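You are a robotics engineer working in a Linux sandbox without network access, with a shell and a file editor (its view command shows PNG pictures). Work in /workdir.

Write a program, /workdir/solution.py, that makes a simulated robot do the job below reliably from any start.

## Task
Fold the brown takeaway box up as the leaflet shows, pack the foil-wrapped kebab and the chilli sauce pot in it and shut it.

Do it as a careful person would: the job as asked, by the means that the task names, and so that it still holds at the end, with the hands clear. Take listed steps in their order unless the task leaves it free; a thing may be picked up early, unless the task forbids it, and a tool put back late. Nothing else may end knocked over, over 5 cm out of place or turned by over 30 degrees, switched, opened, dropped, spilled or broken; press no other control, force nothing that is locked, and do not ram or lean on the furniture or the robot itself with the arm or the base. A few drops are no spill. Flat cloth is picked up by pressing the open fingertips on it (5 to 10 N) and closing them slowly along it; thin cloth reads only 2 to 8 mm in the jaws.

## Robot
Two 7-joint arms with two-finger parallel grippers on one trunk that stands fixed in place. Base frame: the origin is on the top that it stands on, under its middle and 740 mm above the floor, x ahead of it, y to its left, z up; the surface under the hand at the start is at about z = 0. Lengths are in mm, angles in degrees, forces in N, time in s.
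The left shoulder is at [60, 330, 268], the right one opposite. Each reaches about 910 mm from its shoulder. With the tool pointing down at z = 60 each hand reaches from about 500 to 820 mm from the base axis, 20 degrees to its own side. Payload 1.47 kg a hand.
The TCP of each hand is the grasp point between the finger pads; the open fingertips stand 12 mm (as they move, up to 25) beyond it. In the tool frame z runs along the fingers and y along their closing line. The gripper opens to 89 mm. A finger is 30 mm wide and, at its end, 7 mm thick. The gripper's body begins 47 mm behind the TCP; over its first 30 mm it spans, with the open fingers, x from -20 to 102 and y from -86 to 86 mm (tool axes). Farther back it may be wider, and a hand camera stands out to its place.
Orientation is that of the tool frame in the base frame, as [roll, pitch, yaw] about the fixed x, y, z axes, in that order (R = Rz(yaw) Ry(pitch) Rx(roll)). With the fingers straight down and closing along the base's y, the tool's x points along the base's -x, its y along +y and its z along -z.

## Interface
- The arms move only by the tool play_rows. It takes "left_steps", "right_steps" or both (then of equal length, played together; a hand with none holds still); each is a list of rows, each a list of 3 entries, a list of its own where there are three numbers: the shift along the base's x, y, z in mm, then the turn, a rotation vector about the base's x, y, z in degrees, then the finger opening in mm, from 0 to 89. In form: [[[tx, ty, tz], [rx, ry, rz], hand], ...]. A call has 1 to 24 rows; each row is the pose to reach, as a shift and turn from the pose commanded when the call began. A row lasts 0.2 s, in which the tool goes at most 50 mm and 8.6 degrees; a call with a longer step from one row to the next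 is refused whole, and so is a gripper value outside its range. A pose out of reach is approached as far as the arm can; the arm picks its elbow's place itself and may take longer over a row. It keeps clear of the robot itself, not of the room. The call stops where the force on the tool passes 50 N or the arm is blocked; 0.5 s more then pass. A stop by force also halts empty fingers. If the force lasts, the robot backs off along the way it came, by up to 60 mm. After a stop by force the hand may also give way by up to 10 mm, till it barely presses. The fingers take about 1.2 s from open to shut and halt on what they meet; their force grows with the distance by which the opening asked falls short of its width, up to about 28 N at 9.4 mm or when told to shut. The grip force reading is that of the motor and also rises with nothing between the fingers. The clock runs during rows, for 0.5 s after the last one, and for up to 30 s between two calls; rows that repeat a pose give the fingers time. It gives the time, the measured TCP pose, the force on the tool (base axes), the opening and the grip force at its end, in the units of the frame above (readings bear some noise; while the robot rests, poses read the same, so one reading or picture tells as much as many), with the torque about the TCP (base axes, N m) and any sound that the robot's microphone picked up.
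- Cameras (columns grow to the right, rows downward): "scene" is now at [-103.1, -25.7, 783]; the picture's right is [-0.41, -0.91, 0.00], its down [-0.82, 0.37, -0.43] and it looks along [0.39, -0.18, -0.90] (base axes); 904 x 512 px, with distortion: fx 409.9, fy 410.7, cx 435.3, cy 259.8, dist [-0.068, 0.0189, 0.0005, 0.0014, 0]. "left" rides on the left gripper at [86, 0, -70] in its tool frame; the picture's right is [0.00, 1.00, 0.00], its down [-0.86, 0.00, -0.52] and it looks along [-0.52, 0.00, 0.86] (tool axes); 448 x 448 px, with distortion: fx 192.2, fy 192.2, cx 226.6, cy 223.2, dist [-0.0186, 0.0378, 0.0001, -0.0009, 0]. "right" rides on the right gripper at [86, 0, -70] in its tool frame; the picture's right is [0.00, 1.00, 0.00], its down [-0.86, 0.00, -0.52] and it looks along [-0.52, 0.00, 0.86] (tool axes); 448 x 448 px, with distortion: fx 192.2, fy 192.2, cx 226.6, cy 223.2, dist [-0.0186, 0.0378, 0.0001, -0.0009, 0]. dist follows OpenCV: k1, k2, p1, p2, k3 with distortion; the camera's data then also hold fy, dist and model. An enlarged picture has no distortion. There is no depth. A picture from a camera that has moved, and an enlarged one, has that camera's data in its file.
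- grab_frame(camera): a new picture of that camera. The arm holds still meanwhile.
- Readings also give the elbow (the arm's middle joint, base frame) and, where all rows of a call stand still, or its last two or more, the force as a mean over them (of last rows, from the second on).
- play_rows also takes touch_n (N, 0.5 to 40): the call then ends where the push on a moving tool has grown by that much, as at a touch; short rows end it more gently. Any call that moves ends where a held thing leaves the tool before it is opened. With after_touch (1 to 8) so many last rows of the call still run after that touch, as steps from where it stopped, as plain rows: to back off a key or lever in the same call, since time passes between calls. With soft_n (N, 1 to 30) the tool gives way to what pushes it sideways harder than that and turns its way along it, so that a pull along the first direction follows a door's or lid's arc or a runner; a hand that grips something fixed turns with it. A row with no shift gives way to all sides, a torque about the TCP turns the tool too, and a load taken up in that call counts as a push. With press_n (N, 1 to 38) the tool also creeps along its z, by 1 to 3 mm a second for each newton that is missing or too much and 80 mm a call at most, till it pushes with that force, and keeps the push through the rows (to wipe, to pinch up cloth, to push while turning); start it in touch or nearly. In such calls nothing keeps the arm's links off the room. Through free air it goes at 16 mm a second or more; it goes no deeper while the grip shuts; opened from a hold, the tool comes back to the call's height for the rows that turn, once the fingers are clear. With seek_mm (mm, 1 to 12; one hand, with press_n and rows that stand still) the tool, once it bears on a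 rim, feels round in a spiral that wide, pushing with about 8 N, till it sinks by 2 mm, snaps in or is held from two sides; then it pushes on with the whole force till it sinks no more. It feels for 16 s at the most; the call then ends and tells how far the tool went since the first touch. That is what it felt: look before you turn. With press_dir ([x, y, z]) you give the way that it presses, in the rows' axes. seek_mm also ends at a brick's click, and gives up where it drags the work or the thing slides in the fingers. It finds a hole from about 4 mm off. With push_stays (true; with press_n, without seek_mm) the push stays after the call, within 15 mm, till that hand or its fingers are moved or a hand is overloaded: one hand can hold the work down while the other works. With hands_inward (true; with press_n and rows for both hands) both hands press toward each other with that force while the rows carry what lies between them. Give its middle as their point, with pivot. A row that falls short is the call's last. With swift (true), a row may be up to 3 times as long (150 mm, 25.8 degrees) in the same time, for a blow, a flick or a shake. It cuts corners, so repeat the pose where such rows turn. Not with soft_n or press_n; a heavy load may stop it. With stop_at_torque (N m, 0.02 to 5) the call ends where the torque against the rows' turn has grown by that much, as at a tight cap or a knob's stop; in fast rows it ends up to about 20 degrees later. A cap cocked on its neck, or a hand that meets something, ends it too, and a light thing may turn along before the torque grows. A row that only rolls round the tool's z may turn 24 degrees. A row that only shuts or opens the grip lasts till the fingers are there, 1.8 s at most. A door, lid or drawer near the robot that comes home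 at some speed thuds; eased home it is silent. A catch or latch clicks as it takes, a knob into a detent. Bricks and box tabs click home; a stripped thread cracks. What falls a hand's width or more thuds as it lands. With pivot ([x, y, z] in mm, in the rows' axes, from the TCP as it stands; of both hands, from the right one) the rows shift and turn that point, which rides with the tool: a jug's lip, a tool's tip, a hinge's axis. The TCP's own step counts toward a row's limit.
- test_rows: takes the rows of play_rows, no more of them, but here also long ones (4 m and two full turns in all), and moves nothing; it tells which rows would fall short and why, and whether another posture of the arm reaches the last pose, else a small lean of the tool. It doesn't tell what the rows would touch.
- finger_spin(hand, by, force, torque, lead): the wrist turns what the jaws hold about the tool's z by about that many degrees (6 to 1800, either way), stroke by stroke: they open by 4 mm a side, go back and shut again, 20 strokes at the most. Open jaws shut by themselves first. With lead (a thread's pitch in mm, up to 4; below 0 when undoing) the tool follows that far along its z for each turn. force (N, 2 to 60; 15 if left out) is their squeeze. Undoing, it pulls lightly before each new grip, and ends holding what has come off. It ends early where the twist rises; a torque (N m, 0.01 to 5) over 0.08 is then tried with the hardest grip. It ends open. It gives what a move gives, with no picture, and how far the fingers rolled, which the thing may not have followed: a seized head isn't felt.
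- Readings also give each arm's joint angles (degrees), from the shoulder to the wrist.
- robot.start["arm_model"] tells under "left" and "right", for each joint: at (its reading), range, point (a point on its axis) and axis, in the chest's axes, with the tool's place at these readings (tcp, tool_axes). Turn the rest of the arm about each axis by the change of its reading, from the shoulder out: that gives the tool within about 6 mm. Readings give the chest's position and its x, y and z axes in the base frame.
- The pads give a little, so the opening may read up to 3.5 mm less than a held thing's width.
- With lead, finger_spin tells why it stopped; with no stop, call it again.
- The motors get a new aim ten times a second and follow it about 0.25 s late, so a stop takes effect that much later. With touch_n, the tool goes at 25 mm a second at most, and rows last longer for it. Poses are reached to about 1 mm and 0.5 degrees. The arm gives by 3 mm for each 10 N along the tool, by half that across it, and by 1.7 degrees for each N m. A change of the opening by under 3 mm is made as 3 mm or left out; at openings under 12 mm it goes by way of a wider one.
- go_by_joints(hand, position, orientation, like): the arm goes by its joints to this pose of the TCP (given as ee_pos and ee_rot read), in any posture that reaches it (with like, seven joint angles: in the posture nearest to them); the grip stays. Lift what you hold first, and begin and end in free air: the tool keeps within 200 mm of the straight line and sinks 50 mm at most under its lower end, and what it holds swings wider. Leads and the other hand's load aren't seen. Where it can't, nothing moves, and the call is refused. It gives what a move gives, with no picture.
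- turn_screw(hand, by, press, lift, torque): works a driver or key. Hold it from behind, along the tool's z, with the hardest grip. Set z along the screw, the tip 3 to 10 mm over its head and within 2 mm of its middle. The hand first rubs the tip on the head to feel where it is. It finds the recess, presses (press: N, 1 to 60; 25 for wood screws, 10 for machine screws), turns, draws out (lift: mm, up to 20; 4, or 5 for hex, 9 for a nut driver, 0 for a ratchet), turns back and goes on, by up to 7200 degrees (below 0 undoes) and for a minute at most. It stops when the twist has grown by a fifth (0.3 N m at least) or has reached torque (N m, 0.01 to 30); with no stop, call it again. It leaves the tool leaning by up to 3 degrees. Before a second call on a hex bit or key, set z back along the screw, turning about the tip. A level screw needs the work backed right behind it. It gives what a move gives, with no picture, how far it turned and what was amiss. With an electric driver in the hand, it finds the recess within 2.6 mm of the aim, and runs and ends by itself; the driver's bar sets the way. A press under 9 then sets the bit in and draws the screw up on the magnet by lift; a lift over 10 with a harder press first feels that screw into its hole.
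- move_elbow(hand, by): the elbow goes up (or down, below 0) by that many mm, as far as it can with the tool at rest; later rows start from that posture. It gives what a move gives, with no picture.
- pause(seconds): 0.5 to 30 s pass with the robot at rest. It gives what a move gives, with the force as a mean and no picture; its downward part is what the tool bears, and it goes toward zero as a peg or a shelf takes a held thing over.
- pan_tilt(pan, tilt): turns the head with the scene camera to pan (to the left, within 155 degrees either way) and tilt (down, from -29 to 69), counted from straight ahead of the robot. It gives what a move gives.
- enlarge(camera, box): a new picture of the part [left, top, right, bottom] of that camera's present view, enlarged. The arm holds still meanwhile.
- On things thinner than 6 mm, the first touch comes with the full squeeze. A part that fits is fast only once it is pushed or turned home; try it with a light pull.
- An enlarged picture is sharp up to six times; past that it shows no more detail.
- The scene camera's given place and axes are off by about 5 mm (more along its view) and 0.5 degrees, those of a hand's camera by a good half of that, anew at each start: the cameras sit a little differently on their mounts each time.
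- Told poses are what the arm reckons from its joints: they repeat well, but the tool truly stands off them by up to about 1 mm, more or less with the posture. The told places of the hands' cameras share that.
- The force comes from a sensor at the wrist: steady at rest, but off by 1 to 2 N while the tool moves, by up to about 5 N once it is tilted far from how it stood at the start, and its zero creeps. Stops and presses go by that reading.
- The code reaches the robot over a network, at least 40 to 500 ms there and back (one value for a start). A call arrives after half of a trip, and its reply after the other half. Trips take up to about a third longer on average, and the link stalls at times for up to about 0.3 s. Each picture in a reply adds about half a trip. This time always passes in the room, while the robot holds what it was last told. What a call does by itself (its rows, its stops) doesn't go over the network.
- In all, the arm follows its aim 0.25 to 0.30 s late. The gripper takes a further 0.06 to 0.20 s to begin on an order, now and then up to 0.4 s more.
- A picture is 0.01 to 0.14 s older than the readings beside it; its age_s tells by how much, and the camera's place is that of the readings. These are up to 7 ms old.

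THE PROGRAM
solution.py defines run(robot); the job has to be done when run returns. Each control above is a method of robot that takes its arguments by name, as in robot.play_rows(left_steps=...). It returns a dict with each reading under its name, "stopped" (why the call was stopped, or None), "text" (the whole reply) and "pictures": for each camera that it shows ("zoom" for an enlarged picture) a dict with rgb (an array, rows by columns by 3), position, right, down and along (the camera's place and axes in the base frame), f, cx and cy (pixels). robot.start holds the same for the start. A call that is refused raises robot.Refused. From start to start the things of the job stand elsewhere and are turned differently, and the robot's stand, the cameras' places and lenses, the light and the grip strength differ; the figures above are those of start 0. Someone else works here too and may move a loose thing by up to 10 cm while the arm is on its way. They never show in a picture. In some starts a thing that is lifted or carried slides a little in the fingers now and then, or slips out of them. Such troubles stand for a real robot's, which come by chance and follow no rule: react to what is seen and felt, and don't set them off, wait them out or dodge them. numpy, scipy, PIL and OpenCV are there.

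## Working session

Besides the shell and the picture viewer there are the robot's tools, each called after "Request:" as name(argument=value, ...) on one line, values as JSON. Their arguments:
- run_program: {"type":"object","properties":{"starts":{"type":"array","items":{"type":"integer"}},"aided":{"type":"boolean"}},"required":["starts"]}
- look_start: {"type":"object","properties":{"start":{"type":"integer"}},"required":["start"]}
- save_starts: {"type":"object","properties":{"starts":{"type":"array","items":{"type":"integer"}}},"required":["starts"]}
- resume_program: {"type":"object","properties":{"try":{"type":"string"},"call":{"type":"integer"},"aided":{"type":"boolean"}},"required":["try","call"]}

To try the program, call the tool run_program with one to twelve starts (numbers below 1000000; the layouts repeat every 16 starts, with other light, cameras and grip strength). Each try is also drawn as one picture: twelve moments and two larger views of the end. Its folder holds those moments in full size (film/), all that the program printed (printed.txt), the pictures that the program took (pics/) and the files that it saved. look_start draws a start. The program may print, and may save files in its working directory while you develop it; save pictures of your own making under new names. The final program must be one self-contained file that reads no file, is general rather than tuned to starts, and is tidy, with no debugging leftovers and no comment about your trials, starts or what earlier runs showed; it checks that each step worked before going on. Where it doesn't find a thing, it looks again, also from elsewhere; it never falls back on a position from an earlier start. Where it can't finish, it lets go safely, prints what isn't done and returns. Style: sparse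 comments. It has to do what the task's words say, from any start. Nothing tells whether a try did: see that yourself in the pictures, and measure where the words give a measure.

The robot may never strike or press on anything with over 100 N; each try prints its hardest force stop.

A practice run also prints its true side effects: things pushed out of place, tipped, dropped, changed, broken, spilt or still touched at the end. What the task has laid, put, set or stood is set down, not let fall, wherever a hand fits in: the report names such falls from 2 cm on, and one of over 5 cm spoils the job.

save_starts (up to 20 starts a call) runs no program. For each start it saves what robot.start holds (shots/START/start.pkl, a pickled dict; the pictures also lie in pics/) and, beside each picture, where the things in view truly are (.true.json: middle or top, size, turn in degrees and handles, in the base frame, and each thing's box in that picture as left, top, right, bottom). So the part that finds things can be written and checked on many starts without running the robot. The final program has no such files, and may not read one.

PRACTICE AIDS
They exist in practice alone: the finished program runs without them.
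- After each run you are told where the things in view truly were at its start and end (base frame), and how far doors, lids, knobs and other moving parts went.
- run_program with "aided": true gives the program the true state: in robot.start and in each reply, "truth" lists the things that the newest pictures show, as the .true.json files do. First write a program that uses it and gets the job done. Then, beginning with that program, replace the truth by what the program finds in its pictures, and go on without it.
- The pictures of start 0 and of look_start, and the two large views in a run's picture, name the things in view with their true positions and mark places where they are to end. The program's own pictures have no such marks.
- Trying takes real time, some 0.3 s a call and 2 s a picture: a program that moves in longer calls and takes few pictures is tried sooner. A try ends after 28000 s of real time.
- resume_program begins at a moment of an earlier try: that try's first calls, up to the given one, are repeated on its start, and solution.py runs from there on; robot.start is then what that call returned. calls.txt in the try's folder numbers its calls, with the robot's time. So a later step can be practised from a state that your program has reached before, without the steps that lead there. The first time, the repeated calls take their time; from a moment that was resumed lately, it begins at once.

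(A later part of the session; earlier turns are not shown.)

```bash
cd /workdir && cat steps.py
```

```text
def rest(b, hand, out=0):
    tip = np.array([360 + out, SIDE[hand] * 345, 300])
    if np.linalg.norm(b.pose(hand)[0] - tip) > 20:
        b.swing(hand, tip, down(0), twist=0)


def pinch(b, hand, what):
    b.move(hand, (None, None, min(20, b.opening[hand])), (None, None, 0), *[(None,)] * 4, step=5)
    if not b.grips(hand):
        raise Failed(f"the fingers missed the {what}")


def hold(b, hand, point, newtons, **options):
    b.move(hand, (point + EZ * 10,))
    if not b.touch(hand, -EZ * 20, 3, 2):
        raise Failed("there was nothing to hold down")
    b.press(hand, newtons, stays=True, **options)


def release(b, hand, *points):
    b.leave(hand, EZ * 15)
    b.move(hand, *[(point,) for point in points])
    rest(b, hand)


def catch_edge(b, hand, start, inward):
    """Lifts the flat front wall a little, by the friction of a finger on its edge. Gives the place of that finger."""
    for push in (7, 9, 11):
        b.move(hand, (start + EZ * 30,), (start + EZ * 9,))
        b.touch(hand, -EZ * 15, 2, 1)
        idle = b.force(hand)
        if not b.touch(hand, inward * 18, 4, 1):
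            break
        b.press(hand, push, inward)
        p = b.pose(hand)[0]
        b.move(hand, *[(p + inward * (1 + WALL - np.sqrt(WALL ** 2 - z * z)) + EZ * z,) for z in range(2, 13, 2)])
        if (idle - b.force(hand)) @ inward > 2.5:
            return p
    raise Failed("the front wall could not be lifted")


def wall_pad(f, s, hinge, radius, angle, lean, opening):
    """The outer finger on the outside of the leaning front wall."""
    at = hinge + [radius * cos(angle) - opening / 2 * cos(lean), 0, radius * sin(angle) + opening / 2 * sin(lean)]
    return f.at(*at), f.tool(s * 90, lean), opening


def lift_front(b, f, hand):
    s = SIDE[hand]
    hinge = f.local(catch_edge(b, hand, f.at(139, s * 35, 0), -f.R[:, 0])) - [7 + WALL, 0, 0]
    b.move(hand, *[(f.at(*(hinge + [7 + (WALL - 1) * cos(a), 0, (WALL - 1) * sin(a)])),) for a in range(16, 49, 4)], step=8)
    b.move(hand, wall_pad(f, s, hinge, 80, 35, 2.5, 0), wall_pad(f, s, hinge, 85, 22, 10, 0))
    b.sync(hand)
    return hinge


def scoop_front(b, f, hand, hinge):
    s = SIDE[hand]
    b.move(hand, *[wall_pad(f, s, hinge, r, a, 20, 55) for r, a in ((80, 22), (70, 4))])
    b.move(hand, *[wall_pad(f, s, hinge, r, a, 20, 55) for r, a in ((56, 6), (50, 15), (47, 30), (44, 45))], step=5)
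    b.move(hand, *[wall_pad(f, s, hinge, r, a, 20, opening) for r, a, opening in ((40, 60, 35), (35, 67, 14), (35, 70, 0))], step=5)
    pinch(b, hand, "front wall")


def carry(b, hand, f, frames):
    p, R, _ = b.pose(hand)
    local, tool = f.local(p), f.R.T @ R
    b.move(hand, *[(g.at(*local), g.R @ tool) for g in frames], step=15, turn=5, loaded=True)


def hold_flap(b, f, hand):
    t = f.side(hand)
    b.swing(hand, f.at(0, t * 203, 110), f.tool(t * 90, 0, t * 14), 88)
    hold(b, hand, f.at(0, t * 203, 0), 26, soft_n=2)


def wall_pose(f, side, y, radius, angle, lean, reach=0.0, lean_y=0.0):
    """The finger's leading corner on the outside of the front (side 1) or back wall."""
    corner = f.at(side * (HALF_X + radius * cos(angle) + sin(angle)), y, 1 + radius * sin(angle) - cos(angle))
    R = f.R @ rot(EY, side * lean) @ rot(EX, -lean_y) @ down(180)
    return corner - side * 15 * R[:, 0] + reach * R[:, 2], R, 0


def crease_front(b, f, hand):
    y = -f.side(hand) * 45
    b.move(hand, (None, None, 30), (None,), (None,))
    p = b.pose(hand)[0]
    b.move(hand, (p + f.R @ [22, 0, 0], None, 50), (p + f.R @ [35, 0, 60],))
    start = wall_pose(f, 1, y, 68, 22, 12)
    b.move(hand, (start[0] + EZ * 90, start[1], 0), start)
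    b.move(hand, *[wall_pose(f, 1, y, 50, a, 12) for a in (35, 50, 65, 80, 95)],
           *[wall_pose(f, 1, y, 50, a, 12 - (a - 95) * 0.2) for a in (110, 120, 130, 140)], step=10)
    b.move(hand, wall_pose(f, 1, y, 50, 153, 2), step=3)
    b.call("pause", seconds=14)
    b.move(hand, *[wall_pose(f, 1, y, 50, a, 5) for a in range(140, 60, -10)], step=10)
    b.shift(hand, EZ * 70)


def raise_back(b, f, hand):
    """Lifts the lid, and the back wall with it, by the tuck flap that overhangs the table."""
    lean_y = f.side(hand) * 20
    start = wall_pose(f, -1, 0, 250, 0, 12, 22, lean_y)
    b.move(hand, (f.at(-200, 0, 120), start[1], 0), (start[0] + EZ * 70,), start)
    if not b.touch(hand, f.R[:, 0] * 22, 1.5, 1.5):
        raise Failed("the finger did not meet the tuck flap")
    radius = -f.local(b.tip(hand) - 22 * start[1][:, 2] - 15 * start[1][:, 0])[0] - HALF_X
    b.move(hand, *[wall_pose(f, -1, 0, radius - 0.5 - min(a, 40) / 10, a, 12 + a / 3, 22, lean_y * (1 - a / 90))
                   for a in range(3, 91, 3)], step=15)


def crease_back(b, f, hand):
    t = f.side(hand)

    def pushed(angle):
        return wall_pose(f, -1, -t * 45, 50, angle, min(52, 42 - (angle - 92) * 0.55))

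    b.move(hand, pushed(92), step=15)
    b.move(hand, *map(pushed, (100, 110, 120, 130, 140, 146, 150, 153, 156)), step=8)
    b.call("pause", seconds=14)
    b.move(hand, *map(pushed, range(140, 60, -10)), step=10)
    b.move(hand, (f.at(-130, t * 20, 60),), (f.at(-150, t * 240, 120),))


def take_front(b, f, hand):
    t = f.side(hand)
    b.swing(hand, f.at(15, t * 190, 130), f.tool(t * 90), 50)
    b.move(hand, (f.at(68, t * 70, 100),), (f.at(68, t * 70, 36),))
    b.move(hand, (f.at(HALF_X, t * 70, 36), None, 20), step=5)
    pinch(b, hand, "front wall")


def drop_front(b, f, hand):
    b.move(hand, (None, None, 40), (None,), (None,))
    b.move(hand, (b.pose(hand)[0] + EZ * 70,), (f.at(15, f.side(hand) * 190, 130),))


def ear_pose(f, side, t, angle, radius, z, R):
    """The fingertips on the outside of the ear of the front (side 1) or back wall, at the box's end t."""
    normal = f.R @ [side * cos(angle), t * sin(angle), 0]
    gap = 1 + 15 * abs(normal @ R[:, 0]) + 7 * abs(normal @ R[:, 1])
    return f.at(side * (HALF_X - radius * sin(angle)), t * (98.5 + radius * cos(angle)), z) + gap * normal, R, 0


def fold_ears(b, f, hand):
    t = f.side(hand)

    def back(angle):
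        return ear_pose(f, -1, t, angle, 46, 15, f.tool(t * np.interp(angle, (-10, 110), (140, 25)),
                        np.interp(angle, (0, 90), (-4, 8)), t * np.interp(angle, (60, 150), (28, 12))))

    def front(angle, radius=44, z=13):
        return ear_pose(f, 1, t, angle, radius, z, f.tool(180 + t * np.clip(angle, 0, 130)))

    b.swing(hand, f.at(-30, t * 235, 130), f.tool(t * 120, 0, t * 20), 0, twist=0)
    b.move(hand, (f.at(-100, t * 205, 40), back(-30)[1]), back(-30))
    b.move(hand, *map(back, range(-15, 151, 15)), back(156), step=10)
    b.call("pause", seconds=12)
    b.move(hand, *map(back, (135, 110, 80)), (f.at(10, t * 140, 30),), (f.at(85, t * 150, 85), f.tool(t * 90)), step=15)
    b.move(hand, front(-30, 44, 85), front(-30))
    b.move(hand, *map(front, range(-15, 151, 15)), step=10)
    b.call("pause", seconds=12)
    b.move(hand, *map(front, (125, 100, 70)), front(60, 60, 90), (f.at(10, t * 210, 140),), step=15)


def roll_side(b, f, hand):
    """Raises a side wall from beyond the table's edge and rolls its inner wall over the ears."""
    t = f.side(hand)

    def inner_finger(x, y, z, lean, opening):
        return f.at(x, t * (y + opening / 2 * cos(lean)), z - opening / 2 * sin(lean)), f.tool(180, 8, t * lean), opening

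    def under(angle, radius=121, lean=28):
        y, z = 101 + radius * cos(angle), 1 + radius * sin(angle)
        return inner_finger(np.interp(angle, (3, 25), (-25, 38)), y + 13 * cos(lean) - 20 * sin(lean),
                            z - 13 * sin(lean) - 20 * cos(lean), lean, 0)

    def over(angle):
        lean = np.interp(angle, (90, 160), (25, 0))
        gap = 1 + max(0, 8.5 * cos(angle + lean))
        y, z = 99 - 42 * sin(angle) + gap * cos(angle), 62 + 42 * cos(angle) + gap * sin(angle)
        return inner_finger(38, y, z, lean, (102.5 - y) / cos(lean) if angle >= 90 else 50)

    start = under(0, 140)
    b.swing(hand, start[0] + EZ * 150, start[1], 0, twist=0)
    b.move(hand, (start[0] + EZ * 50,), start)
    b.move(hand, *map(under, range(0, 91, 5)), step=12)
    b.move(hand, *map(over, (0, 10, 20, 35, 50, 65, 80, *range(90, 161, 10))), step=8)
    b.move(hand, (f.at(38, t * 98.5, 22), None, 0), *[(None,)] * 4)
    doubled = b.width(hand) > 3.5
    b.move(hand, (None, None, 40), (None,), (None,))
    b.move(hand, (f.at(45, t * 98.5, 80),), (f.at(45, t * 98.5, 80), f.tool(t * 90), 0))
    return doubled


def press_side(b, f, hand, x, newtons):
    b.move(hand, (f.at(x, f.side(hand) * 98, 72),))
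    b.touch(hand, -EZ * 15, 3, 1)
    b.press(hand, newtons)
    b.leave(hand, EZ * 22)


def lid_point(f, y, lid, fold=0.0, along=0.0):
    """A point of the tuck flap, with the lid raised by so many degrees."""
    return f.at(-HALF_X + LID * cos(lid) + along * cos(lid - fold), y, WALL + 1 + LID * sin(lid) + along * sin(lid - fold))


def take_tuck(b, f, hand, camera=90):
    t = f.side(hand)
    at = lid_point(f, t * 58, 91, 0, 30)
    b.swing(hand, f.at(-66, t * 200, 280), f.tool(t * camera), 60)
    b.move(hand, (at + EZ * 50,), (at,))
    pinch(b, hand, "tuck flap")


def drop_tuck(b, f, hand):
    b.move(hand, (None, None, 40), (None,), (None,))
    p, R, _ = b.pose(hand)
    b.move(hand, (p - 40 * R[:, 2],), (p - 40 * R[:, 2] + EZ * 25, down(split(R)[1])), (f.at(-66, f.side(hand) * 200, 280),))


def fold_wing(b, f, hand):
    t = f.side(hand)

    def wing(angle):
        R = f.tool(t * np.interp(angle, (-10, 110), (125, 52)), np.interp(angle, (0, 110), (0, 14)), t * 17)
        p, *others = ear_pose(f, -1, t, angle, 40, 150, R)
        return p + f.R @ [-2, -t * 5.5, 0], *others

    b.swing(hand, f.at(-95, t * 200, 230), wing(-30)[1], 0)
    b.move(hand, (f.at(-105, t * 185, 200),), wing(-30))
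    b.move(hand, *map(wing, range(-15, 151, 15)), wing(158), step=10)
    b.call("pause", seconds=12)
    b.move(hand, *map(wing, (135, 110, 75)), (f.at(-30, t * 180, 200),), step=15)


def pin_box(b, f, hand):
    t = f.side(hand)
    b.swing(hand, f.at(5, t * 170, 130), f.tool(t * 90, 0, t * 20), 0)
    hold(b, hand, f.at(35, t * 111, 59), 12, soft_n=2)


def crease_tuck(b, f, hand):
    t = f.side(hand)

    def held(lid, fold):
        return lid_point(f, t * 58, lid, fold, 30), f.tool(-t * 90, 90 - lid + fold)

    b.move(hand, *[held(91 + 30 * k, 93 * k) for k in np.linspace(0, 1, 13)[1:]], step=10)
    b.call("pause", seconds=12)
    b.move(hand, *[held(121 - 17 * k, 93 - 41 * k) for k in np.linspace(0, 1, 7)[1:]], step=10)


def shut_lid(b, f, hand):
    """Leads the lid down with one finger while the other bends the tuck flap in. Gives the lid's height."""
    t = f.side(hand)
    y, R = t * 25, f.tool(t * 90)

    def straddle(lid, depth, front=None):
        rear = (depth * cos(lid) + 1) / sin(lid)
        front = 88 - rear if front is None else front
        return lid_point(f, y, lid) + f.R @ [(front - rear) / 2, 0, -depth], R, front + rear

    def bent(lid, angle, radius):
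        return straddle(lid, radius * sin(angle - lid), radius * cos(angle - lid) + 1)

    b.swing(hand, f.at(-66, t * 200, 280), R, 88)
    b.move(hand, (straddle(104, 15)[0] + EZ * 80,), straddle(104, 15), step=20)
    b.move(hand, *[straddle(lid, 15) for lid in range(96, 47, -8)], step=10)
    b.move(hand, straddle(40, 9), straddle(40, 7, 44), step=8)
    b.move(hand, bent(40, 62, 43), bent(40, 75, 41), bent(39, 90, 38), bent(37, 102, 35), bent(33, 109, 32), step=6)
    b.move(hand, bent(28, 110, 30), bent(24, 110, 28), bent(20, 108, 25), bent(16, 104, 20), step=4)
    half = b.opening[hand] / 2
    b.move(hand, *[(f.at(x + half, y, z),) for x, z in ((5, 74), (25, 71), (42, 68))], step=6)
    b.touch(hand, -EZ * 15, 5, 1)
    b.call("pause", seconds=12)
    height = b.tip(hand)[2]
    b.leave(hand, EZ * 60)
    return height
```

```bash
cd /workdir && cat job.py
```

```text
class Eyes:
    def __init__(self, b):
        self.b, self.casts, self.head = b, {}, None
        self.mounts = {camera: np.zeros(6) for camera in ("scene", *SIDE)}

    def view(self, camera, shot):
        links = [ball for hand in SIDE for ball in self.b.arms[hand].links(self.b.last[hand + "_joint angles"])]
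        view = View(camera, shot, self.mounts[camera], links, self.casts.get(camera))
        self.casts.setdefault(camera, view.cast)
        return view

    def look(self, camera):
        view = self.view(camera, self.b.call("grab_frame", camera=camera)["pictures"][camera])
        if camera == "scene":
            self.head = view
        return view

    def zoom(self, points):
        """The head camera's enlarged view of these points."""
        uv, size = self.head.project(points), np.array(self.head.card.shape[::-1])
        box = np.r_[np.clip(uv.min(0) - 20, 0, size - 60), np.clip(uv.max(0) + 20, 60, size)]
        return self.view("scene", self.b.call("enlarge", camera="scene", box=box.astype(int).tolist())["pictures"]["zoom"])


def blank_distances():
    mask = np.ones((500, 500), np.uint8)
    for corners in panels({}).values():
        cv2.fillPoly(mask, [np.round(corners[:, :2] / 2 + 250).astype(np.int32)], 0)
    return 2 * cv2.distanceTransform(mask, cv2.DIST_L2, 5)


BLANK = blank_distances()
ROBOT = [(np.array([0, 0, z]), 50) for z in (0, 50, 100)] + [(np.array([30, 0, 165]), 45)] + \
        [(np.array([43 - 0.22 * z, 0, z]), 38) for z in range(200, 760, 40)] + \
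        [(np.array([60, y, z]), 63 if z < 200 else 80) for y in (-330, 330) for z in range(0, 300, 45)]


def gaps(frames, points):
    """The distance of these points from the flat blank, for each of its poses."""
    return np.array([sample(BLANK, np.clip(f.local(points)[..., :2] / 2 + 250, 0, 499)) for f in frames])


def glide(*stops):
    """Poses of the box from stop to stop, each (x, y, heading)."""
    frames = []
    for a, b in zip(np.array(stops), np.array(stops[1:])):
        n = int(np.max(np.abs(b - a) / [20, 20, 5])) + 1
        frames += [Frame(*(a + (b - a) * k / n)) for k in range(1, n + 1)]
    return frames


def trouble(arm, pose, obstacles):
    """Zero for a pose that the arm takes with ease and clear of everything, else more the worse it is."""
    tip, R, opening = pose
    length, half = tip_length(opening), opening / 2
    p = tip - R[:, 2] * length
    q = arm.posture(p, R)
    tcp, _, joints, _ = arm.forward(q)
    hand = [((0, s * y, z), r) for s in (-1, 1) for y, z, r in
            ((half + 1, length - 8, 14), (half + 2, length - 30, 15), (32 + 0.77 * half, -45, 22))]
    hand += [((0, 0, -80), 48), ((0, 0, -135), 50), ((45, 0, -65), 28), ((80, 0, -65), 28)]
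    balls = [(p + R @ at, r) for at, r in hand] + [(joints[3] + (joints[5] - joints[3]) * k, 55) for k in (0.5, 0.75, 1)]
    (a, ra), (b, rb) = (map(np.array, zip(*group)) for group in (balls + [(joints[6], 55)], obstacles))
    gap = (np.linalg.norm(a[:, None] - b, axis=2) - ra[:, None] - rb).min()
    elbow_out = abs(joints[2][1]) - abs(arm.shoulder[1]) if q[1] < 0 else 0
    over = [3 * (q[3] - 175), 45 - q[3], abs(q[6]) - 160, 18 - q[5], (elbow_out - 55) / 3,
            5 * (np.linalg.norm(tcp - p) - 1), 2 * (8 - gap), (30 - gap) / 5]
    return np.clip(over, 0, None).sum()


class Load:
    """How a loose thing is gripped: the fingertips' height, their openings and its place across the box."""

    def __init__(self, name, z, wide, narrow, loose, x):
        self.name, self.z, self.wide, self.narrow, self.loose, self.x = name, z, wide, narrow, loose, x
        self.at, self.yaw = None, 0

    def grips(self):
        """The directions of the camera and the leans towards it that will do."""
        if self.name == "kebab":
            return [(self.yaw + turn, lean) for turn in (0, 180) for lean in (0, 10, -10, 20, -20)]
        return [(yaw, lean) for yaw in range(0, 360, 15) for lean in (10, 15, 20)]

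    def points(self):
        return np.array([self.at + [cos(self.yaw) * u, sin(self.yaw) * u, 0] for u in range(-52, 53, 26)]
                        if self.name == "kebab" else [self.at])


def leaning(yaw, lean):
    return Frame(0, 0, yaw).tool(0, lean)


def skirt(start, end):
    """The corner by which a level move keeps away from the robot's feet."""
    inner, outer = sorted((start, end), key=lambda p: p[0])
    return np.array([outer[0], inner[1] + 0.3 * (outer[1] - inner[1]), start[2]])


class Job:
    def __init__(self, robot):
        self.b = Hands(robot)
        self.eyes = Eyes(self.b)
        self.box, self.folds, self.holder = Frame(220, 0, 0), {}, None
        self.kebab, self.pot = Load("kebab", 12, 70, 37, 48, 17), Load("chilli sauce pot", 15, 64, 43.5, 60, -33)
        self.others, self.packed = {}, []

    def stages(self):
        return [("finding the things", self.survey), ("clearing the kebab out of the way", self.make_room),
                ("raising the front wall", self.raise_front), ("turning the blank round", self.turn_blank),
                ("raising the back wall", self.crease_walls), ("folding the ears in", self.fold_ears),
                ("locking the side walls", self.roll_sides), ("packing the kebab", lambda: self.pack(self.kebab)),
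                ("packing the chilli sauce", lambda: self.pack(self.pot)), ("folding the lid's wings", self.fold_wings),
                ("shutting the lid", self.shut)]

    def survey(self):
        b, eyes = self.b, self.eyes
        b.call("pan_tilt", pan=0, tilt=64)
        for _ in range(3):
            for hand in sorted(SIDE, key=lambda h: -abs(b.pose(h)[0][1])):
                rest(b, hand)
            head = eyes.look("scene")
            first, _ = fit([head], search(head, {}, self.box, range(-180, 180, 4)), {})
            views = [eyes.zoom(first.world(np.vstack(list(panels({}).values())))), *map(eyes.look, SIDE)]
            b.play({hand: [(np.array([310, y * 250, 270]), down(y * 90))] for hand, y in SIDE.items()})
            b.call("pause", seconds=0.5)
            views += map(eyes.look, SIDE)
            b.play({hand: [(np.array([360, y * 345, 300]), down(0))] for hand, y in SIDE.items()})
            last, count = fit([eyes.look("scene")], first, {})
            if count > 100 and np.linalg.norm(last.origin - first.origin) < 3:
                break
        else:
            raise Failed("the flat box was not found")
        self.box, _ = fit(views, first, {}, calibrate=True)
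        self.edge = table_edge(eyes.head)
        if self.edge is None or abs(self.box.heading) > 70:
            raise Failed("the box cannot be worked on where it lies")
        self.plans = [Plan(view, 0, self.edge) for view in [eyes.head] + views]
        self.find([eyes.head] + views, [self.kebab, self.pot])

    def spot(self, views, loads):
        """Notes where these views show the loose things. Gives the loads that they don't show."""
        pots = {}
        for view in views:
            for colour, at in find_pots(view, self.edge):
                pots.setdefault(colour, []).append(at)
        pots = {colour: np.median(seen, axis=0) for colour, seen in pots.items()}
        self.others.update({colour: at for colour, at in pots.items() if colour != "red"})
        missing = list(loads)
        if self.pot in loads and "red" in pots:
            self.pot.at = pots["red"]
            missing.remove(self.pot)
        if self.kebab in loads:
            score, at, yaw = max((find_kebab(view, self.edge) for view in views), key=lambda found: found[0])
            if score > 0.27:
                self.kebab.at, self.kebab.yaw = at, yaw
                missing.remove(self.kebab)
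        return missing

    def find(self, views, loads):
        b, eyes = self.b, self.eyes
        loads = self.spot(views, loads)
        for hand, y in SIDE.items():
            for tip, yaw in (((430, 150, 320), 0), ((380, 330, 290), -50)):
                if loads:
                    b.swing(hand, np.multiply(tip, [1, y, 1]), down(yaw * y))
                    b.call("pause", seconds=0.5)
                    loads = self.spot([eyes.look(hand), eyes.look("scene")], loads)
            rest(b, hand)
        if loads:
            raise Failed(f"the {loads[0].name} was not found")

    def pots(self):
        return np.array([self.pot.at, *self.others.values()])

    def crowding(self, frames):
        """How much the flat blank in these poses comes too near the pots."""
        return np.clip(POT_RADIUS + 16 - gaps(frames, self.pots()), 0, None).max(1).sum()

    def plan(self):
        """Chooses the way of the half turn and the places at which the box is worked on."""
        start, x = (*self.box.origin[:2], self.box.heading), min(295, self.edge - 40)
        ys, options = range(-150, 151, 10), []
        for near, s in SIDE.items():
            goal = min(ys, key=lambda y: 10 * self.crowding([Frame(x, y, 180)]) + abs(y - s * 15))
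            for y in ys:
                for early in (0, 30, 60):
                    frames = glide(start, (x - 35, y, start[2] - s * early), (x - 35, y, -s * 135), (x, goal, -s * 180))
                    cost = 10 * self.crowding(frames) + abs(y - goal) + early / 30 + 100 * (s * start[1] < 0)
                    options.append((cost, near, frames))
        _, self.near, self.turn = min(options, key=lambda option: option[0])
        self.far = OTHER[self.near]
        self.sites = {hand: min((Frame(self.edge - 40, y, 180 - s * 15) for y in range(-150, 151, 5)), key=lambda f:
                                10 * self.crowding(glide((*f.origin[:2], 165), (*f.origin[:2], 195))) + abs(f.origin[1] + s * max(30, 260 - 0.6 * self.edge)))
                      for hand, s in SIDE.items()}
        self.home = Frame(min(300, self.edge - 50), self.turn[-1].origin[1] / 3, 180)

    def swept(self):
        return self.turn + list(self.sites.values())

    def obstacles(self, load):
        balls = ROBOT + [(at + EZ * 12, 25) for at in self.others.values()]
        balls += [(at + EZ * 12, 24) for other in (self.kebab, self.pot) if other is not load for at in other.points()]
        for corners in panels(self.folds).values():
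            balls += [(at, 3) for a, b in zip(corners, np.roll(corners, 1, 0))
                      for at in self.box.world(np.linspace(a, b, int(np.linalg.norm(b - a) / 15) + 1)) if at[2] > 20]
        return balls

    def best_grip(self, load, onward=None, hands=SIDE):
        """The least troublesome hand, camera direction and lean, with the poses onward from there."""
        obstacles, options = self.obstacles(load), []
        for hand in hands:
            arm = self.b.arms[hand]
            for yaw, lean in load.grips():
                cost = abs(lean) / 5 + abs(wrap(yaw - arm.outward(load.at))) / 60 + 6 * (SIDE[hand] * load.at[1] < 0)
                cost += sum(trouble(arm, (load.at + EZ * z, leaning(yaw, lean), load.wide), obstacles) for z in (load.z, 100))
                for way in onward(hand, yaw, lean) if onward else [[]]:
                    extra = sum(trouble(arm, (tip, R, load.narrow), obstacles) for tip, R in way[:-1]) if cost < 100 else 0
                    options.append((cost + extra, hand, yaw, lean, way))
        return min(options, key=lambda option: option[0])

    def pick(self, load, onward):
        """Picks a thing up. Gives the hand and the poses by which it goes on."""
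        b, hovering = self.b, None
        for _ in range(7):
            _, hand, yaw, lean, way = self.best_grip(load, onward, [hovering] if hovering else SIDE)
            at, R = load.at, leaning(yaw, lean)
            if not hovering:
                rest(b, OTHER[hand], 170 * (SIDE[hand] * at[1] < 0))
                rest(b, hand)
                if self.folds and SIDE[hand] * at[1] < 200:
                    b.swing(hand, self.aloft(hand, at), R, load.wide)
                else:
                    b.swing(hand, at + EZ * 100, R, load.wide)
            b.move(hand, (at + EZ * 100, R, load.wide))
            b.call("pause", seconds=0.5)
            lost = self.spot([self.eyes.look(hand)], [load])
            if not lost and np.linalg.norm(load.at - at) < 20:
                _, _, yaw, lean, way = self.best_grip(load, onward, [hand])
                if np.linalg.norm(rotvec(leaning(yaw, lean) @ R.T)) > 25:
                    hovering = hand
                    continue
                if self.close_on(hand, load, leaning(yaw, lean)):
                    return hand, way
                lost = True
            hovering = None if lost or self.best_grip(load, onward, [hand])[0] > 15 else hand
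            if not hovering:
                self.retire(hand)
            if lost:
                rest(b, OTHER[hand])
                self.find(list(map(self.eyes.look, ("scene", *SIDE))), [load])
        raise Failed(f"the {load.name} could not be picked up")

    def close_on(self, hand, load, R):
        b, at = self.b, load.at + EZ * load.z
        b.move(hand, (load.at + EZ * 60, R), (load.at + EZ * 42,))
        if not b.move(hand, (at,), step=4, touch_n=4):
            b.move(hand, (at, None, load.narrow + 7), (at, None, load.narrow), *[(None,)] * 3, step=5)
            if b.grips(hand):
                return True
            b.move(hand, (None, None, load.wide), (None,), (None,))
        b.move(hand, (load.at + EZ * 100,))
        return False

    def retire(self, hand):
        """Back to rest, over the upright lid if that is in the way."""
        tip = self.b.pose(hand)[0]
        if self.folds and SIDE[hand] * tip[1] < 200:
            self.b.move(hand, (self.aloft(hand, tip),))
        rest(self.b, hand)

    def aloft(self, hand, at):
        """A point near this one, but above the lid and well within reach."""
        return np.array([max(at[0], 220), np.clip(at[1], SIDE[hand] * 330 - 560, SIDE[hand] * 330 + 560), 300])

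    def bring(self, load, onward):
        """Carries a thing and sets it down. False if it was lost on the way."""
        b = self.b
        hand, way = self.pick(load, onward)
        end = way[-1][0]
        try:
            b.shift(hand, EZ * (way[0][0][2] - load.z), step=15, loaded=True)
            b.move(hand, *way[:-1], step=20, turn=6, loaded=True)
            b.move(hand, (end + EZ * 14, way[-1][1]), step=15, loaded=True)
            kept = b.grips(hand)
        except Slipped:
            kept = False
        if kept:
            b.touch(hand, -EZ * 15, 2.5, 1)
            b.move(hand, (None, None, load.loose), (None,), (None,))
            load.at, load.yaw = end * [1, 1, 0], split(way[-1][1])[1]
        b.shift(hand, EZ * max(0, 100 - b.pose(hand)[0][2]))
        return hand, kept

    def make_room(self):
        kebab = self.kebab
        for _ in range(4):
            self.plan()
            if gaps(self.swept(), kebab.points()).min() > 30:
                return
            spot, axis = self.parking()

            def onward(hand, yaw, lean):
                start, end = kebab.at + EZ * 52, spot + EZ * 52
                return [[(skirt(start, end), leaning(yaw, lean)), (end, R), (spot + EZ * 14, R), (spot + EZ * kebab.z, R)]
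                        for R in (leaning(axis, lean), leaning(axis + 180, lean))]

            hand, kept = self.bring(kebab, onward)
            self.retire(hand)
            rest(self.b, OTHER[hand])
            if not kept:
                self.find(list(map(self.eyes.look, ("scene", *SIDE))), [kebab])
        raise Failed("the kebab is still in the way")

    def parking(self):
        """The nearest bare place, with the kebab's direction there, that the blank never sweeps and a hand can reach."""
        kebab, points = self.kebab, self.plans[0].points
        table = np.max([plan.pale | plan.card for plan in self.plans], axis=0)
        room = np.minimum(gaps(self.swept(), points).min(0), np.linalg.norm(points[:, :, None] - self.pots(), axis=3).min(2) - 40)
        options = []
        for yaw in range(0, 180, 30):
            fits = (mean_over(table, patch(yaw, -76, 76, -26, 26)) > 0.97) & (mean_over(room < 44, patch(yaw, -52, 52, -2, 2)) < 0.005)
            options += [(np.linalg.norm(at - kebab.at) + abs(wrap(2 * (yaw - kebab.yaw))) / 20, at, yaw)
                        for at in points[::4, ::4][fits[::4, ::4]] if at[0] > 200 and at[1] * kebab.at[1] > 0]
        for _, at, yaw in sorted(options, key=lambda option: option[0]):
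            arm = self.b.arms["left" if at[1] > 0 else "right"]
            if min(trouble(arm, (at + EZ * kebab.z, leaning(camera, 0), kebab.wide), ROBOT) for camera in (yaw, yaw + 180)) < 5:
                return at, yaw
        raise Failed("there is no room on the table")

    def locate(self, *hands):
        eyes = self.eyes
        parts = panels(self.folds)
        views = [eyes.zoom(self.box.world(np.vstack(list(parts.values())))), *map(eyes.look, hands)]
        self.box, count = fit(views, self.box, self.folds)

    def raise_front(self):
        b, near, far = self.b, self.near, self.far
        self.locate(*SIDE)
        f, s = self.box, SIDE[near]
        b.swing(far, f.at(-28, 0, 160), f.tool(180 - s, -3), 85)
        b.swing(near, f.at(139, s * 35, 160), f.tool(s * 90, -1), 0)
        hold(b, far, f.at(-28, 0, 0), 18)
        self.locate(near)
        scoop_front(b, self.box, near, lift_front(b, self.box, near))
        self.holder, self.folds["front"] = near, 70
        release(b, far, f.at(-28, -s * 30, 70), f.at(75, -s * 160, 95))

    def turn_blank(self):
        b = self.b
        self.locate(self.far)
        carry(b, self.near, self.box, self.turn)
        self.box = self.turn[-1]
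        self.locate(self.far)

    def crease_walls(self):
        b, near, far = self.b, self.near, self.far
        hold_flap(b, self.box, far)
        crease_front(b, self.box, near)
        self.holder, self.folds["front"] = None, 85
        raise_back(b, self.box, near)
        crease_back(b, self.box, near)
        self.folds["back"] = 82
        rest(b, near)
        self.locate(near)
        take_front(b, self.box, near)
        self.holder, self.folds["front"] = near, 90
        release(b, far, self.box.at(-10, self.box.side(far) * 215, 110))

    def place(self, hand, site):
        """Takes the box to a site by its front wall, and keeps hold of it."""
        b, other = self.b, OTHER[hand]
        if self.holder != hand:
            take_front(b, self.box, hand)
            if self.holder:
                drop_front(b, self.box, other)
            self.holder = hand
        rest(b, other)
        carry(b, hand, self.box, [site])
        self.box = site
        self.locate(other)

    def fold_ears(self):
        for hand in (self.far, self.near):
            self.place(OTHER[hand], self.sites[hand])
            fold_ears(self.b, self.box, hand)
            self.folds["ears", self.box.side(hand)] = 90
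            rest(self.b, hand)
            self.locate(hand)

    def roll_sides(self):
        b = self.b
        for hand in (self.near, self.far):
            if self.holder == hand:
                self.place(OTHER[hand], self.sites[hand])
            b.clicks = 0
            if not roll_side(b, self.box, hand):
                raise Failed("the inner wall did not roll over")
            press_side(b, self.box, hand, 10, 10)
            print("clicks", b.clicks)
            self.folds["side", self.box.side(hand)] = self.folds["back"] = 90
            b.move(hand, (self.box.at(20, self.box.side(hand) * 200, 150),))
            rest(b, hand)
            self.locate(hand)
        self.place(self.holder, self.home)
        drop_front(b, self.box, self.holder)
        rest(b, self.holder)
        self.holder = None

    def pack(self, load):
        b = self.b
        self.locate(*SIDE)
        f = self.box

        def onward(hand, yaw, lean):
            t, y = f.side(hand), f.local(load.at)[1]
            start, low = load.at + EZ * (load.z + 40), load.z + 40
            last = 0 if load is self.pot else -t * 90
            R, middle = (leaning(f.heading + camera, lean) for camera in (last, last * 2 / 3 - t * 30))
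            if t * y > 150:
                gate, turned = f.at(-10, t * 265, low), leaning(f.heading - t * 80, lean)
                way = [(skirt(start, gate), leaning(yaw, lean)), (gate, turned), (f.at(0, t * 225, 100), turned), (f.at(30, t * 130, 100), middle)]
            else:
                way = [(f.at(130, np.sign(y) * 140, z), R) for z in (low, 100)]
            return [way + [(f.at(load.x, 0, 97), R), (f.at(load.x, 0, load.z + CARD), R)]]

        hand, kept = self.bring(load, onward)
        t = f.side(hand)
        b.move(hand, (f.at(25, t * 100, 105),), (f.at(25, t * 230, 150), down(f.heading - t * 90)), step=20)
        for hand in SIDE:
            rest(b, hand)

    def fold_wings(self):
        b, near, far = self.b, self.near, self.far
        self.locate(*SIDE)
        take_tuck(b, self.box, near)
        fold_wing(b, self.box, far)
        self.folds["wing", self.box.side(far)] = 93
        rest(b, far)
        self.locate(far)
        take_tuck(b, self.box, far)
        drop_tuck(b, self.box, near)
        fold_wing(b, self.box, near)
        self.folds["wing", self.box.side(near)] = 93
        rest(b, near)
        drop_tuck(b, self.box, far)
        rest(b, far)

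    def shut(self):
        b, near, far = self.b, self.near, self.far
        self.locate(*SIDE)
        pin_box(b, self.box, near)
        self.locate(far)
        take_tuck(b, self.box, far, -90)
        crease_tuck(b, self.box, far)
        drop_tuck(b, self.box, far)
        self.folds.update(lid=-8, tuck=52)
        rest(b, far)
        self.locate(far)
        print("height", shut_lid(b, self.box, far))
        self.folds.update(lid=90, tuck=90)
        release(b, near, self.box.at(5, self.box.side(near) * 170, 130))
        for hand in SIDE:
            rest(b, hand)
        self.locate(*SIDE)
```

```bash
cd /workdir && cat vision.py
```

```text
EAR = [(3, 0), (57, 0), (57, 33), (42.5, 58.5), (7, 58.5), (3, 55)]
WING = [(2, 0), (6, 12), (16, 26), (31, 39), (52, 50), (75, 51.5), (101, 51.5), (119, 0)]
TUCK_FLAP = [(0, -89), (38, -88), (50, -81), (55, -70), (55, 70), (50, 81), (38, 88), (0, 89)]
INNER_WALL = [(0, -61), (58.5, -58), (58.5, 58), (0, 61)]


def panels(folds):
    """The corners of each panel in the box's frame, given the angles of its creases."""
    def across(side, angle):
        return np.array([side * cos(angle), 0, sin(angle)])

    def along(t, angle):
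        return np.array([0, t * cos(angle), sin(angle)])

    def sheet(origin, u, v, outline):
        return origin + np.array(outline, float) @ np.array([u, v])

    def strip(length, half):
        return [(0, -half), (length, -half), (length, half), (0, half)]

    def flap(origin, side, angle, t, fold, outline):
        return sheet(origin, across(side, angle), t * EY * cos(fold) + across(side, angle + 90) * sin(fold), outline)

    front, back = folds.get("front", 0), folds.get("back", 0)
    lid = back + folds.get("lid", 0)
    front_foot, back_foot = np.array([HALF_X, 0, 1]), np.array([-HALF_X, 0, 1])
    hinge = back_foot + WALL * across(-1, back)
    parts = {"base": sheet(back_foot, EX, EY, strip(2 * HALF_X, HALF_Y)),
             "front": sheet(front_foot, across(1, front), EY, strip(WALL - 0.5, 98.5)),
             "back": sheet(back_foot, across(-1, back), EY, strip(WALL, 98.5)),
             "lid": sheet(hinge, across(-1, lid), EY, strip(LID, 93)),
             "tuck": sheet(hinge + LID * across(-1, lid), across(-1, lid + folds.get("tuck", 0)), EY, TUCK_FLAP)}
    for t in (-1, 1):
        parts["front ear", t] = flap(front_foot + t * 98.5 * EY, 1, front, t, folds.get(("ears", t), 0), EAR)
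        parts["back ear", t] = flap(back_foot + t * 98.5 * EY, -1, back, t, folds.get(("ears", t), 0), EAR)
        parts["wing", t] = flap(hinge + t * 93 * EY, -1, lid, t, folds.get(("wing", t), 0), WING)
        side, foot = folds.get(("side", t), 0), np.array([0, t * HALF_Y, 1])
        parts["side", t] = sheet(foot, along(t, side), EX, strip(WALL + 0.5, 64))
        top = foot + (WALL + 0.5) * along(t, side)
        parts["top", t] = sheet(top, along(t, 2 * side), EX, strip(4.5, 61))
        parts["inner", t] = sheet(top + 4.5 * along(t, 2 * side), along(t, 3 * side), EX, INNER_WALL)
    return parts


def settled(folds):
    """The panels whose places the folds tell exactly: those that lie flat or are locked."""
    names = ["base"] + [(name, t) for name in ("side", "top", "inner") for t in (-1, 1)]
    if not folds.get("back"):
        names += ["back", "lid", "tuck"] + [(name, t) for name in ("back ear", "wing") for t in (-1, 1)]
    if not folds.get("front"):
        names += ["front", ("front ear", -1), ("front ear", 1)]
    elif folds.get(("side", -1)) or folds.get(("side", 1)):
        names += ["front", "back"]
    return names


def sample(image, uv):
    uv = np.asarray(uv, np.float32)
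    rows = uv.reshape(-1, uv.shape[-2], 2) if uv.ndim > 2 else uv[None]
    values = cv2.remap(image, rows[..., 0], rows[..., 1], cv2.INTER_LINEAR, borderValue=0)
    return values.reshape(uv.shape[:-1] + image.shape[2:])


def blur(image, sigma):
    return cv2.GaussianBlur(image, (0, 0), sigma)


def disc(radius):
    return cv2.getStructuringElement(cv2.MORPH_ELLIPSE, (2 * int(radius) + 1,) * 2)


def grid(x0, x1, y0, y1, step, z=0.0):
    x, y = np.meshgrid(np.arange(x0, x1, step), np.arange(y0, y1, step), indexing="ij")
    return np.dstack([x, y, np.full(x.shape, z)]).astype(float)


class View:
    """A picture, white-balanced on the table, and the camera that took it."""

    def __init__(self, camera, shot, mount, links, cast=None):
        self.camera, self.shot, self.mount, self.links = camera, shot, mount, links
        rgb = shot["rgb"].astype(np.float32) + 1
        if cast is None:
            seen = sample(blur(rgb, 1), self.project(grid(120, 320, -430, 430, 8))).reshape(-1, 3)
            seen = seen[(seen[:, 1] > 40) & (np.abs(seen[:, 0] - seen[:, 2]) < 0.28 * seen[:, 1])]
            white = np.median(seen[seen[:, 1] >= np.percentile(seen[:, 1], 40)], axis=0)
        else:
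            seen = blur(rgb, 1)[::3, ::3].reshape(-1, 3) / cast
            off = np.ptp(seen, axis=1) / seen[:, 1] + (seen[:, 1] < 70)
            white = cast * np.percentile(seen[off <= max(0.06, np.percentile(off, 3)), 1], 65)
        self.cast, self.rgb = white / white[1], np.float32(rgb / white)
        self.tint = self.rgb @ np.float32([1, -1.3, 0.3])
        self.card = np.clip(blur(self.tint, 1.2) / blur(self.rgb[..., 1], 1.2) / 0.105, 0, 1.3)

    def place(self, mount=None):
        mount = self.mount if mount is None else mount
        axes = np.array([self.shot["right"], self.shot["down"], self.shot["along"]], float)
        return self.shot["position"] + mount[:3] @ axes, Rotation.from_rotvec(np.radians(mount[3:])).as_matrix().T @ axes

    def project(self, points, mount=None):
        position, axes = self.place(mount)
        x, y, z = np.moveaxis((np.asarray(points, float) - position) @ axes.T, -1, 0)
        x, y = np.clip(x / np.maximum(z, 1), -3, 3), np.clip(y / np.maximum(z, 1), -3, 3)
        k1, k2, p1, p2, k3 = self.shot.get("dist", np.zeros(5))
        r2 = x * x + y * y
        scale = 1 + r2 * (k1 + r2 * (k2 + r2 * k3))
        x, y = x * scale + 2 * p1 * x * y + p2 * (r2 + 2 * x * x), y * scale + p1 * (r2 + 2 * y * y) + 2 * p2 * x * y
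        return np.stack([self.shot["cx"] + self.shot["f"] * x, self.shot["cy"] + self.shot.get("fy", self.shot["f"]) * y], -1)

    def ground(self, uv, z=0.0):
        """The points at height z that these pixels show."""
        shot, (position, axes) = self.shot, self.place()
        K = np.array([[shot["f"], 0, shot["cx"]], [0, shot.get("fy", shot["f"]), shot["cy"]], [0, 0, 1]])
        xy = cv2.undistortPoints(np.reshape(uv, (-1, 1, 2)).astype(float), K, np.array(shot.get("dist", np.zeros(5)), float))
        rays = xy[:, 0] @ axes[:2] + axes[2]
        return position + rays * (z - position[2]) / rays[:, 2:]

    def pixels_per_mm(self, point):
        position, axes = self.place()
        return self.shot["f"] / ((point - position) @ axes[2])

    def shows(self, points):
        """Which points are in the picture, not seen too flatly and not behind the robot."""
        position, uv = self.place()[0], self.project(points)
        clear = (blur(self.rgb.max(-1), 1.5) > 0.27).astype(np.uint8)
        if self.camera != "scene":
            clear[self.project(position + self.place()[1].T @ [0, 0.7, 1])[1].astype(int).clip(0):] = 0
        rays = points - position
        seen = (sample(cv2.erode(clear, disc(4), borderValue=0), uv) > 0) & (np.hypot(rays[..., 0], rays[..., 1]) < -1.5 * rays[..., 2])
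        rays /= np.linalg.norm(rays, axis=-1, keepdims=True)
        for centre, radius in self.links:
            to = centre - position
            if np.linalg.norm(to) > 150:
                seen &= rays @ to < np.sqrt(to @ to - radius ** 2)
        return seen

    def silhouette(self, f, polygons):
        mask = np.zeros(self.card.shape, np.uint8)
        for corners in polygons:
            cv2.fillPoly(mask, [np.round(self.project(f.world(corners)) * 16).astype(np.int32)], 1, shift=4)
        return mask

    def outline(self, f, folds):
        """Points of the settled panels on the box's silhouette, and the outward normals there in the picture."""
        parts, sure, points, tangents = panels(folds), settled(folds), [], []
        for name in sure:
            for a, b in zip(parts[name], np.roll(parts[name], -1, 0)):
                length = np.linalg.norm(b - a)
                steps = np.arange(4, length - 3, 4)
                points += [a + (b - a) * s / length for s in steps]
                tangents += [(b - a) / length] * len(steps)
        points = np.array(points)
        uv, scale = self.project(f.world(points)), self.pixels_per_mm(f.origin)
        normals = (self.project(f.world(points + tangents)) - uv) @ [[0, 1], [-1, 0]]
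        normals /= np.linalg.norm(normals, axis=1, keepdims=True)
        loose = self.silhouette(f, [corners for name, corners in parts.items() if name not in sure])
        mask = self.silhouette(f, parts.values()) | cv2.dilate(loose, disc(4 * scale))
        covered = [sum(sample(mask, uv + way * d * normals) for d in (2, 3 + 2 * scale, 3 + 5 * scale)) for way in (1, -1)]
        normals[covered[0] > covered[1]] *= -1
        keep = (np.minimum(*covered) == 0) & (np.maximum(*covered) == 3)
        return points[keep], normals[keep]

    def edges(self, f, folds, reach):
        """Where the card's edge is seen, within so many mm of the outline."""
        points, normals = self.outline(f, folds)
        uv = self.project(f.world(points))
        span = int(reach * self.pixels_per_mm(f.origin)) + 5
        offsets = np.arange(-span, span + 1)
        lines = uv[:, None] + offsets[:, None] * normals[:, None]
        card = sample(self.card, lines)
        drop = np.minimum(card[:, :-8], card[:, 2:-6]).clip(0, 1) - np.maximum(card[:, 8:], card[:, 6:-2])
        best = np.argmax(drop - 0.1 * np.abs(offsets[4:-4]) / span, axis=1)
        lines = uv[:, None] + (offsets[4 + best, None] + np.arange(-5, 6))[..., None] * normals[:, None]
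        beside = normals[:, None] @ [[0, 1], [-1, 0]]
        tint = np.mean([sample(self.tint, lines + k * beside) for k in range(-2, 3)], axis=0)
        inside, outside = tint[:, :3].mean(1, keepdims=True), tint[:, -3:].mean(1, keepdims=True)
        shift = ((tint[:, 2:-2] - outside) / np.maximum(inside - outside, 1e-3)).sum(1) - 3.5
        found = lines[:, 5] + shift[:, None] * normals
        keep = (drop.max(1) > 0.4) & (np.abs(shift) < 3) & (found > 6).all(1) & (found < np.array(self.card.shape[::-1]) - 7).all(1)
        return points[keep], normals[keep], found[keep]


def search(view, folds, guess, headings):
    """The rough pose at which the box's outline best parts card from the rest."""
    step, half = 4, 340
    seen = sample((view.card > 0.6).astype(np.float32), view.project(grid(-300, 800, -800, 800, step)))
    best, pose = -np.inf, guess
    for heading in headings:
        f = Frame(*guess.origin[:2], heading)
        points, normals = view.outline(f, folds)
        uv, template = view.project(f.world(points)), np.zeros((2 * half // step + 1,) * 2, np.float32)
        for depth in (-10, -5, 5, 10):
            spots = view.ground(uv + depth * view.pixels_per_mm(f.origin) * normals) - f.origin
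            cells = np.clip(np.round((spots[:, :2] + half) / step).astype(int), 0, len(template) - 1)
            np.add.at(template, tuple(cells.T), -np.sign(depth))
        score = cv2.matchTemplate(seen, blur(template, 0.7), cv2.TM_CCORR)
        i, j = np.unravel_index(np.argmax(score), score.shape)
        if score[i, j] > best:
            best, pose = score[i, j], Frame(i * step - 300 + half, j * step - 800 + half, heading)
    return pose


def fit(views, f, folds, calibrate=False):
    """The box's pose from its edges in these views, and how many edge points agree with it.
    To calibrate is to correct the mounts of their cameras as well."""
    cameras = {view.camera: view.mount for view in views} if calibrate else {}
    spread = np.r_[[0.7] * len(views), np.ravel([[5, 5, 7, 0.5, 0.5, 0.5] if c == "scene" else [3, 3, 4, 0.3, 0.3, 0.3] for c in cameras])]
    x = np.r_[f.origin[:2], f.heading, np.zeros(len(views)), np.ravel(list(cameras.values()))]

    def mounts(x):
        return dict(zip(cameras, x[3 + len(views):].reshape(-1, 6)))

    def misfit(x):
        return np.concatenate([((view.project(Frame(*x[:3]).world(points), mounts(x).get(view.camera)) - found) * normals).sum(1) + swell
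                               for view, (points, normals, found), swell in zip(views, edges, x[3:])])

    for reach, slack in ((16, 4), (8, 1.5), (4, 1), (3, 1)):
        edges = [view.edges(Frame(*x[:3]), folds, reach) for view in views]
        if sum(len(points) for points, *_ in edges) < 15:
            return f, 0
        start = x[:3].copy()

        def cost(x):
            miss = misfit(x) / slack
            return np.r_[np.sign(miss) * np.sqrt(np.log1p(miss ** 2)), (x[:3] - start) / 30, x[3:] / spread]

        x = least_squares(cost, x, method="lm").x
        for camera, mount in mounts(x).items():
            cameras[camera][:] = mount
    return Frame(*x[:3]), int((np.abs(misfit(x)) < 1.5).sum())


class Plan:
    """The table as one view shows it, seen from above at a given height."""
    STEP = 2.5

    def __init__(self, view, z, edge):
        self.points = grid(-40, edge - 4, -740, 740, self.STEP, z)
        uv, self.seen = view.project(self.points), view.shows(self.points)
        red, green, blue = np.moveaxis(blur(np.log(sample(view.rgb, uv) + 0.02), 0.7), -1, 0)
        self.light, self.cool = green, blue - red
        self.red = self.seen & (red - green > 0.45) & (green - blue < 0.3)
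        self.green = self.seen & (green - red > 0.12) & (green - blue > 0.25)
        self.card = self.seen & (sample(view.card, uv) > 0.6) & (red - green < 0.4)
        self.pale = self.seen & (np.abs(red - green) < 0.09) & (np.abs(green - blue) < 0.13) & (green > -0.75)

    def peak(self, score):
        cell = np.unravel_index(np.argmax(score), score.shape)
        return score[cell], self.points[cell] * [1, 1, 0]


def table_edge(view):
    points = grid(220, 620, -400, 400, 2)
    uv = view.project(points)
    rgb = sample(view.rgb, uv)
    solid = (sample(view.card, uv) > 0.6) | ((rgb.min(-1) > 0.6) & (np.ptp(rgb, axis=-1) < 0.1))
    share = blur(solid.astype(np.float32), 1).mean(1)
    drop = share[:-6] - share[6:]
    return points[np.argmax(drop) + 3, 0, 0] if drop.max() > 0.3 else None


def patch(yaw, u0, u1, v0, v1):
    i, j = np.mgrid[-36:37, -36:37] * Plan.STEP
    u, v = i * cos(yaw) + j * sin(yaw), j * cos(yaw) - i * sin(yaw)
    return np.clip(0.5 + np.minimum(np.minimum(u - u0, u1 - u), np.minimum(v - v0, v1 - v)) / Plan.STEP, 0, 1)


def mean_over(image, shape):
    return cv2.filter2D(image.astype(np.float32), -1, np.float32(shape / shape.sum()), borderType=cv2.BORDER_CONSTANT)


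def find_kebab(view, edge):
    """The best match for a foil roll, by its outline and its lighter, bluer top: (score, middle, direction)."""
    plan = Plan(view, 21, edge)
    pale = cv2.erode(plan.pale.astype(np.uint8), disc(1)).astype(np.float32)
    sheen = plan.light + 5 * plan.cool
    slope = np.array(np.gradient(sheen)) * cv2.erode(pale, disc(1))
    sheen = pale * np.clip(sheen - blur(sheen * pale, 16) / (blur(pale, 16) + 1e-3), -0.3, 0.3)
    on_table = mean_over(plan.pale | plan.card | ~plan.seen, patch(0, -80, 80, -80, 80)) > 0.8

    def match(yaw):
        def both(image, *box):
            return np.array([mean_over(image, patch(yaw + way, *box)) for way in (0, 180)])

        along, across = (np.minimum(np.abs(slope[0] * cos(a) + slope[1] * sin(a)), 0.12) for a in (yaw, yaw + 90))
        top = mean_over(sheen, patch(yaw, -64, 64, -14, 14))
        top -= 0.7 * both(sheen, -60, 60, 17, 29).max(0) + 0.3 * both(sheen, 68, 80, -14, 14).mean(0)
        sides = (both(across, -55, 55, 12, 21) - both(across, -55, 55, 26, 38)).min(0)
        ends = (both(along, 62, 72, -12, 12) - both(along, 75, 87, -12, 12)).mean(0)
        return *plan.peak(on_table * (top + 2 * sides + 2 * ends)), yaw

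    yaw = max(map(match, range(0, 180, 10)), key=lambda found: found[0])[2]
    return max(map(match, range(yaw - 8, yaw + 9, 2)), key=lambda found: found[0])


def find_pots(view, edge):
    """The sauce pots in view: (colour, middle)."""
    plan, pots = Plan(view, 17, edge), []
    for colour, mask in (("red", plan.red), ("green", plan.green)):
        count, labels = cv2.connectedComponents(cv2.morphologyEx(mask.astype(np.uint8), cv2.MORPH_CLOSE, disc(3)))
        for blob in (labels == i for i in range(1, count)):
            rim = (cv2.dilate(blob.astype(np.uint8), disc(5)) > 0) & ~blob
            if 1100 < blob.sum() * Plan.STEP ** 2 < 3600 and plan.seen[rim].mean() > 0.85 and (plan.pale | plan.card)[rim].mean() > 0.4:
                pots.append((colour, plan.points[blob].mean(0) * [1, 1, 0]))
    plan = Plan(view, POT_HEIGHT, edge)
    cells = np.stack(np.indices(plan.seen.shape)[::-1], -1)
    ways = np.array([(cos(a), sin(a)) for a in range(0, 360, 15)]) / Plan.STEP
    steps = [sample(plan.light * plan.pale - ~plan.pale, cells + 19 * way) - sample(plan.light * plan.seen, cells + 27 * way) for way in ways]
    score, middle = plan.peak(np.sort(steps, axis=0)[1:5].mean(0))
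    return pots + [("white", middle)] * int(score > 0.08)
```

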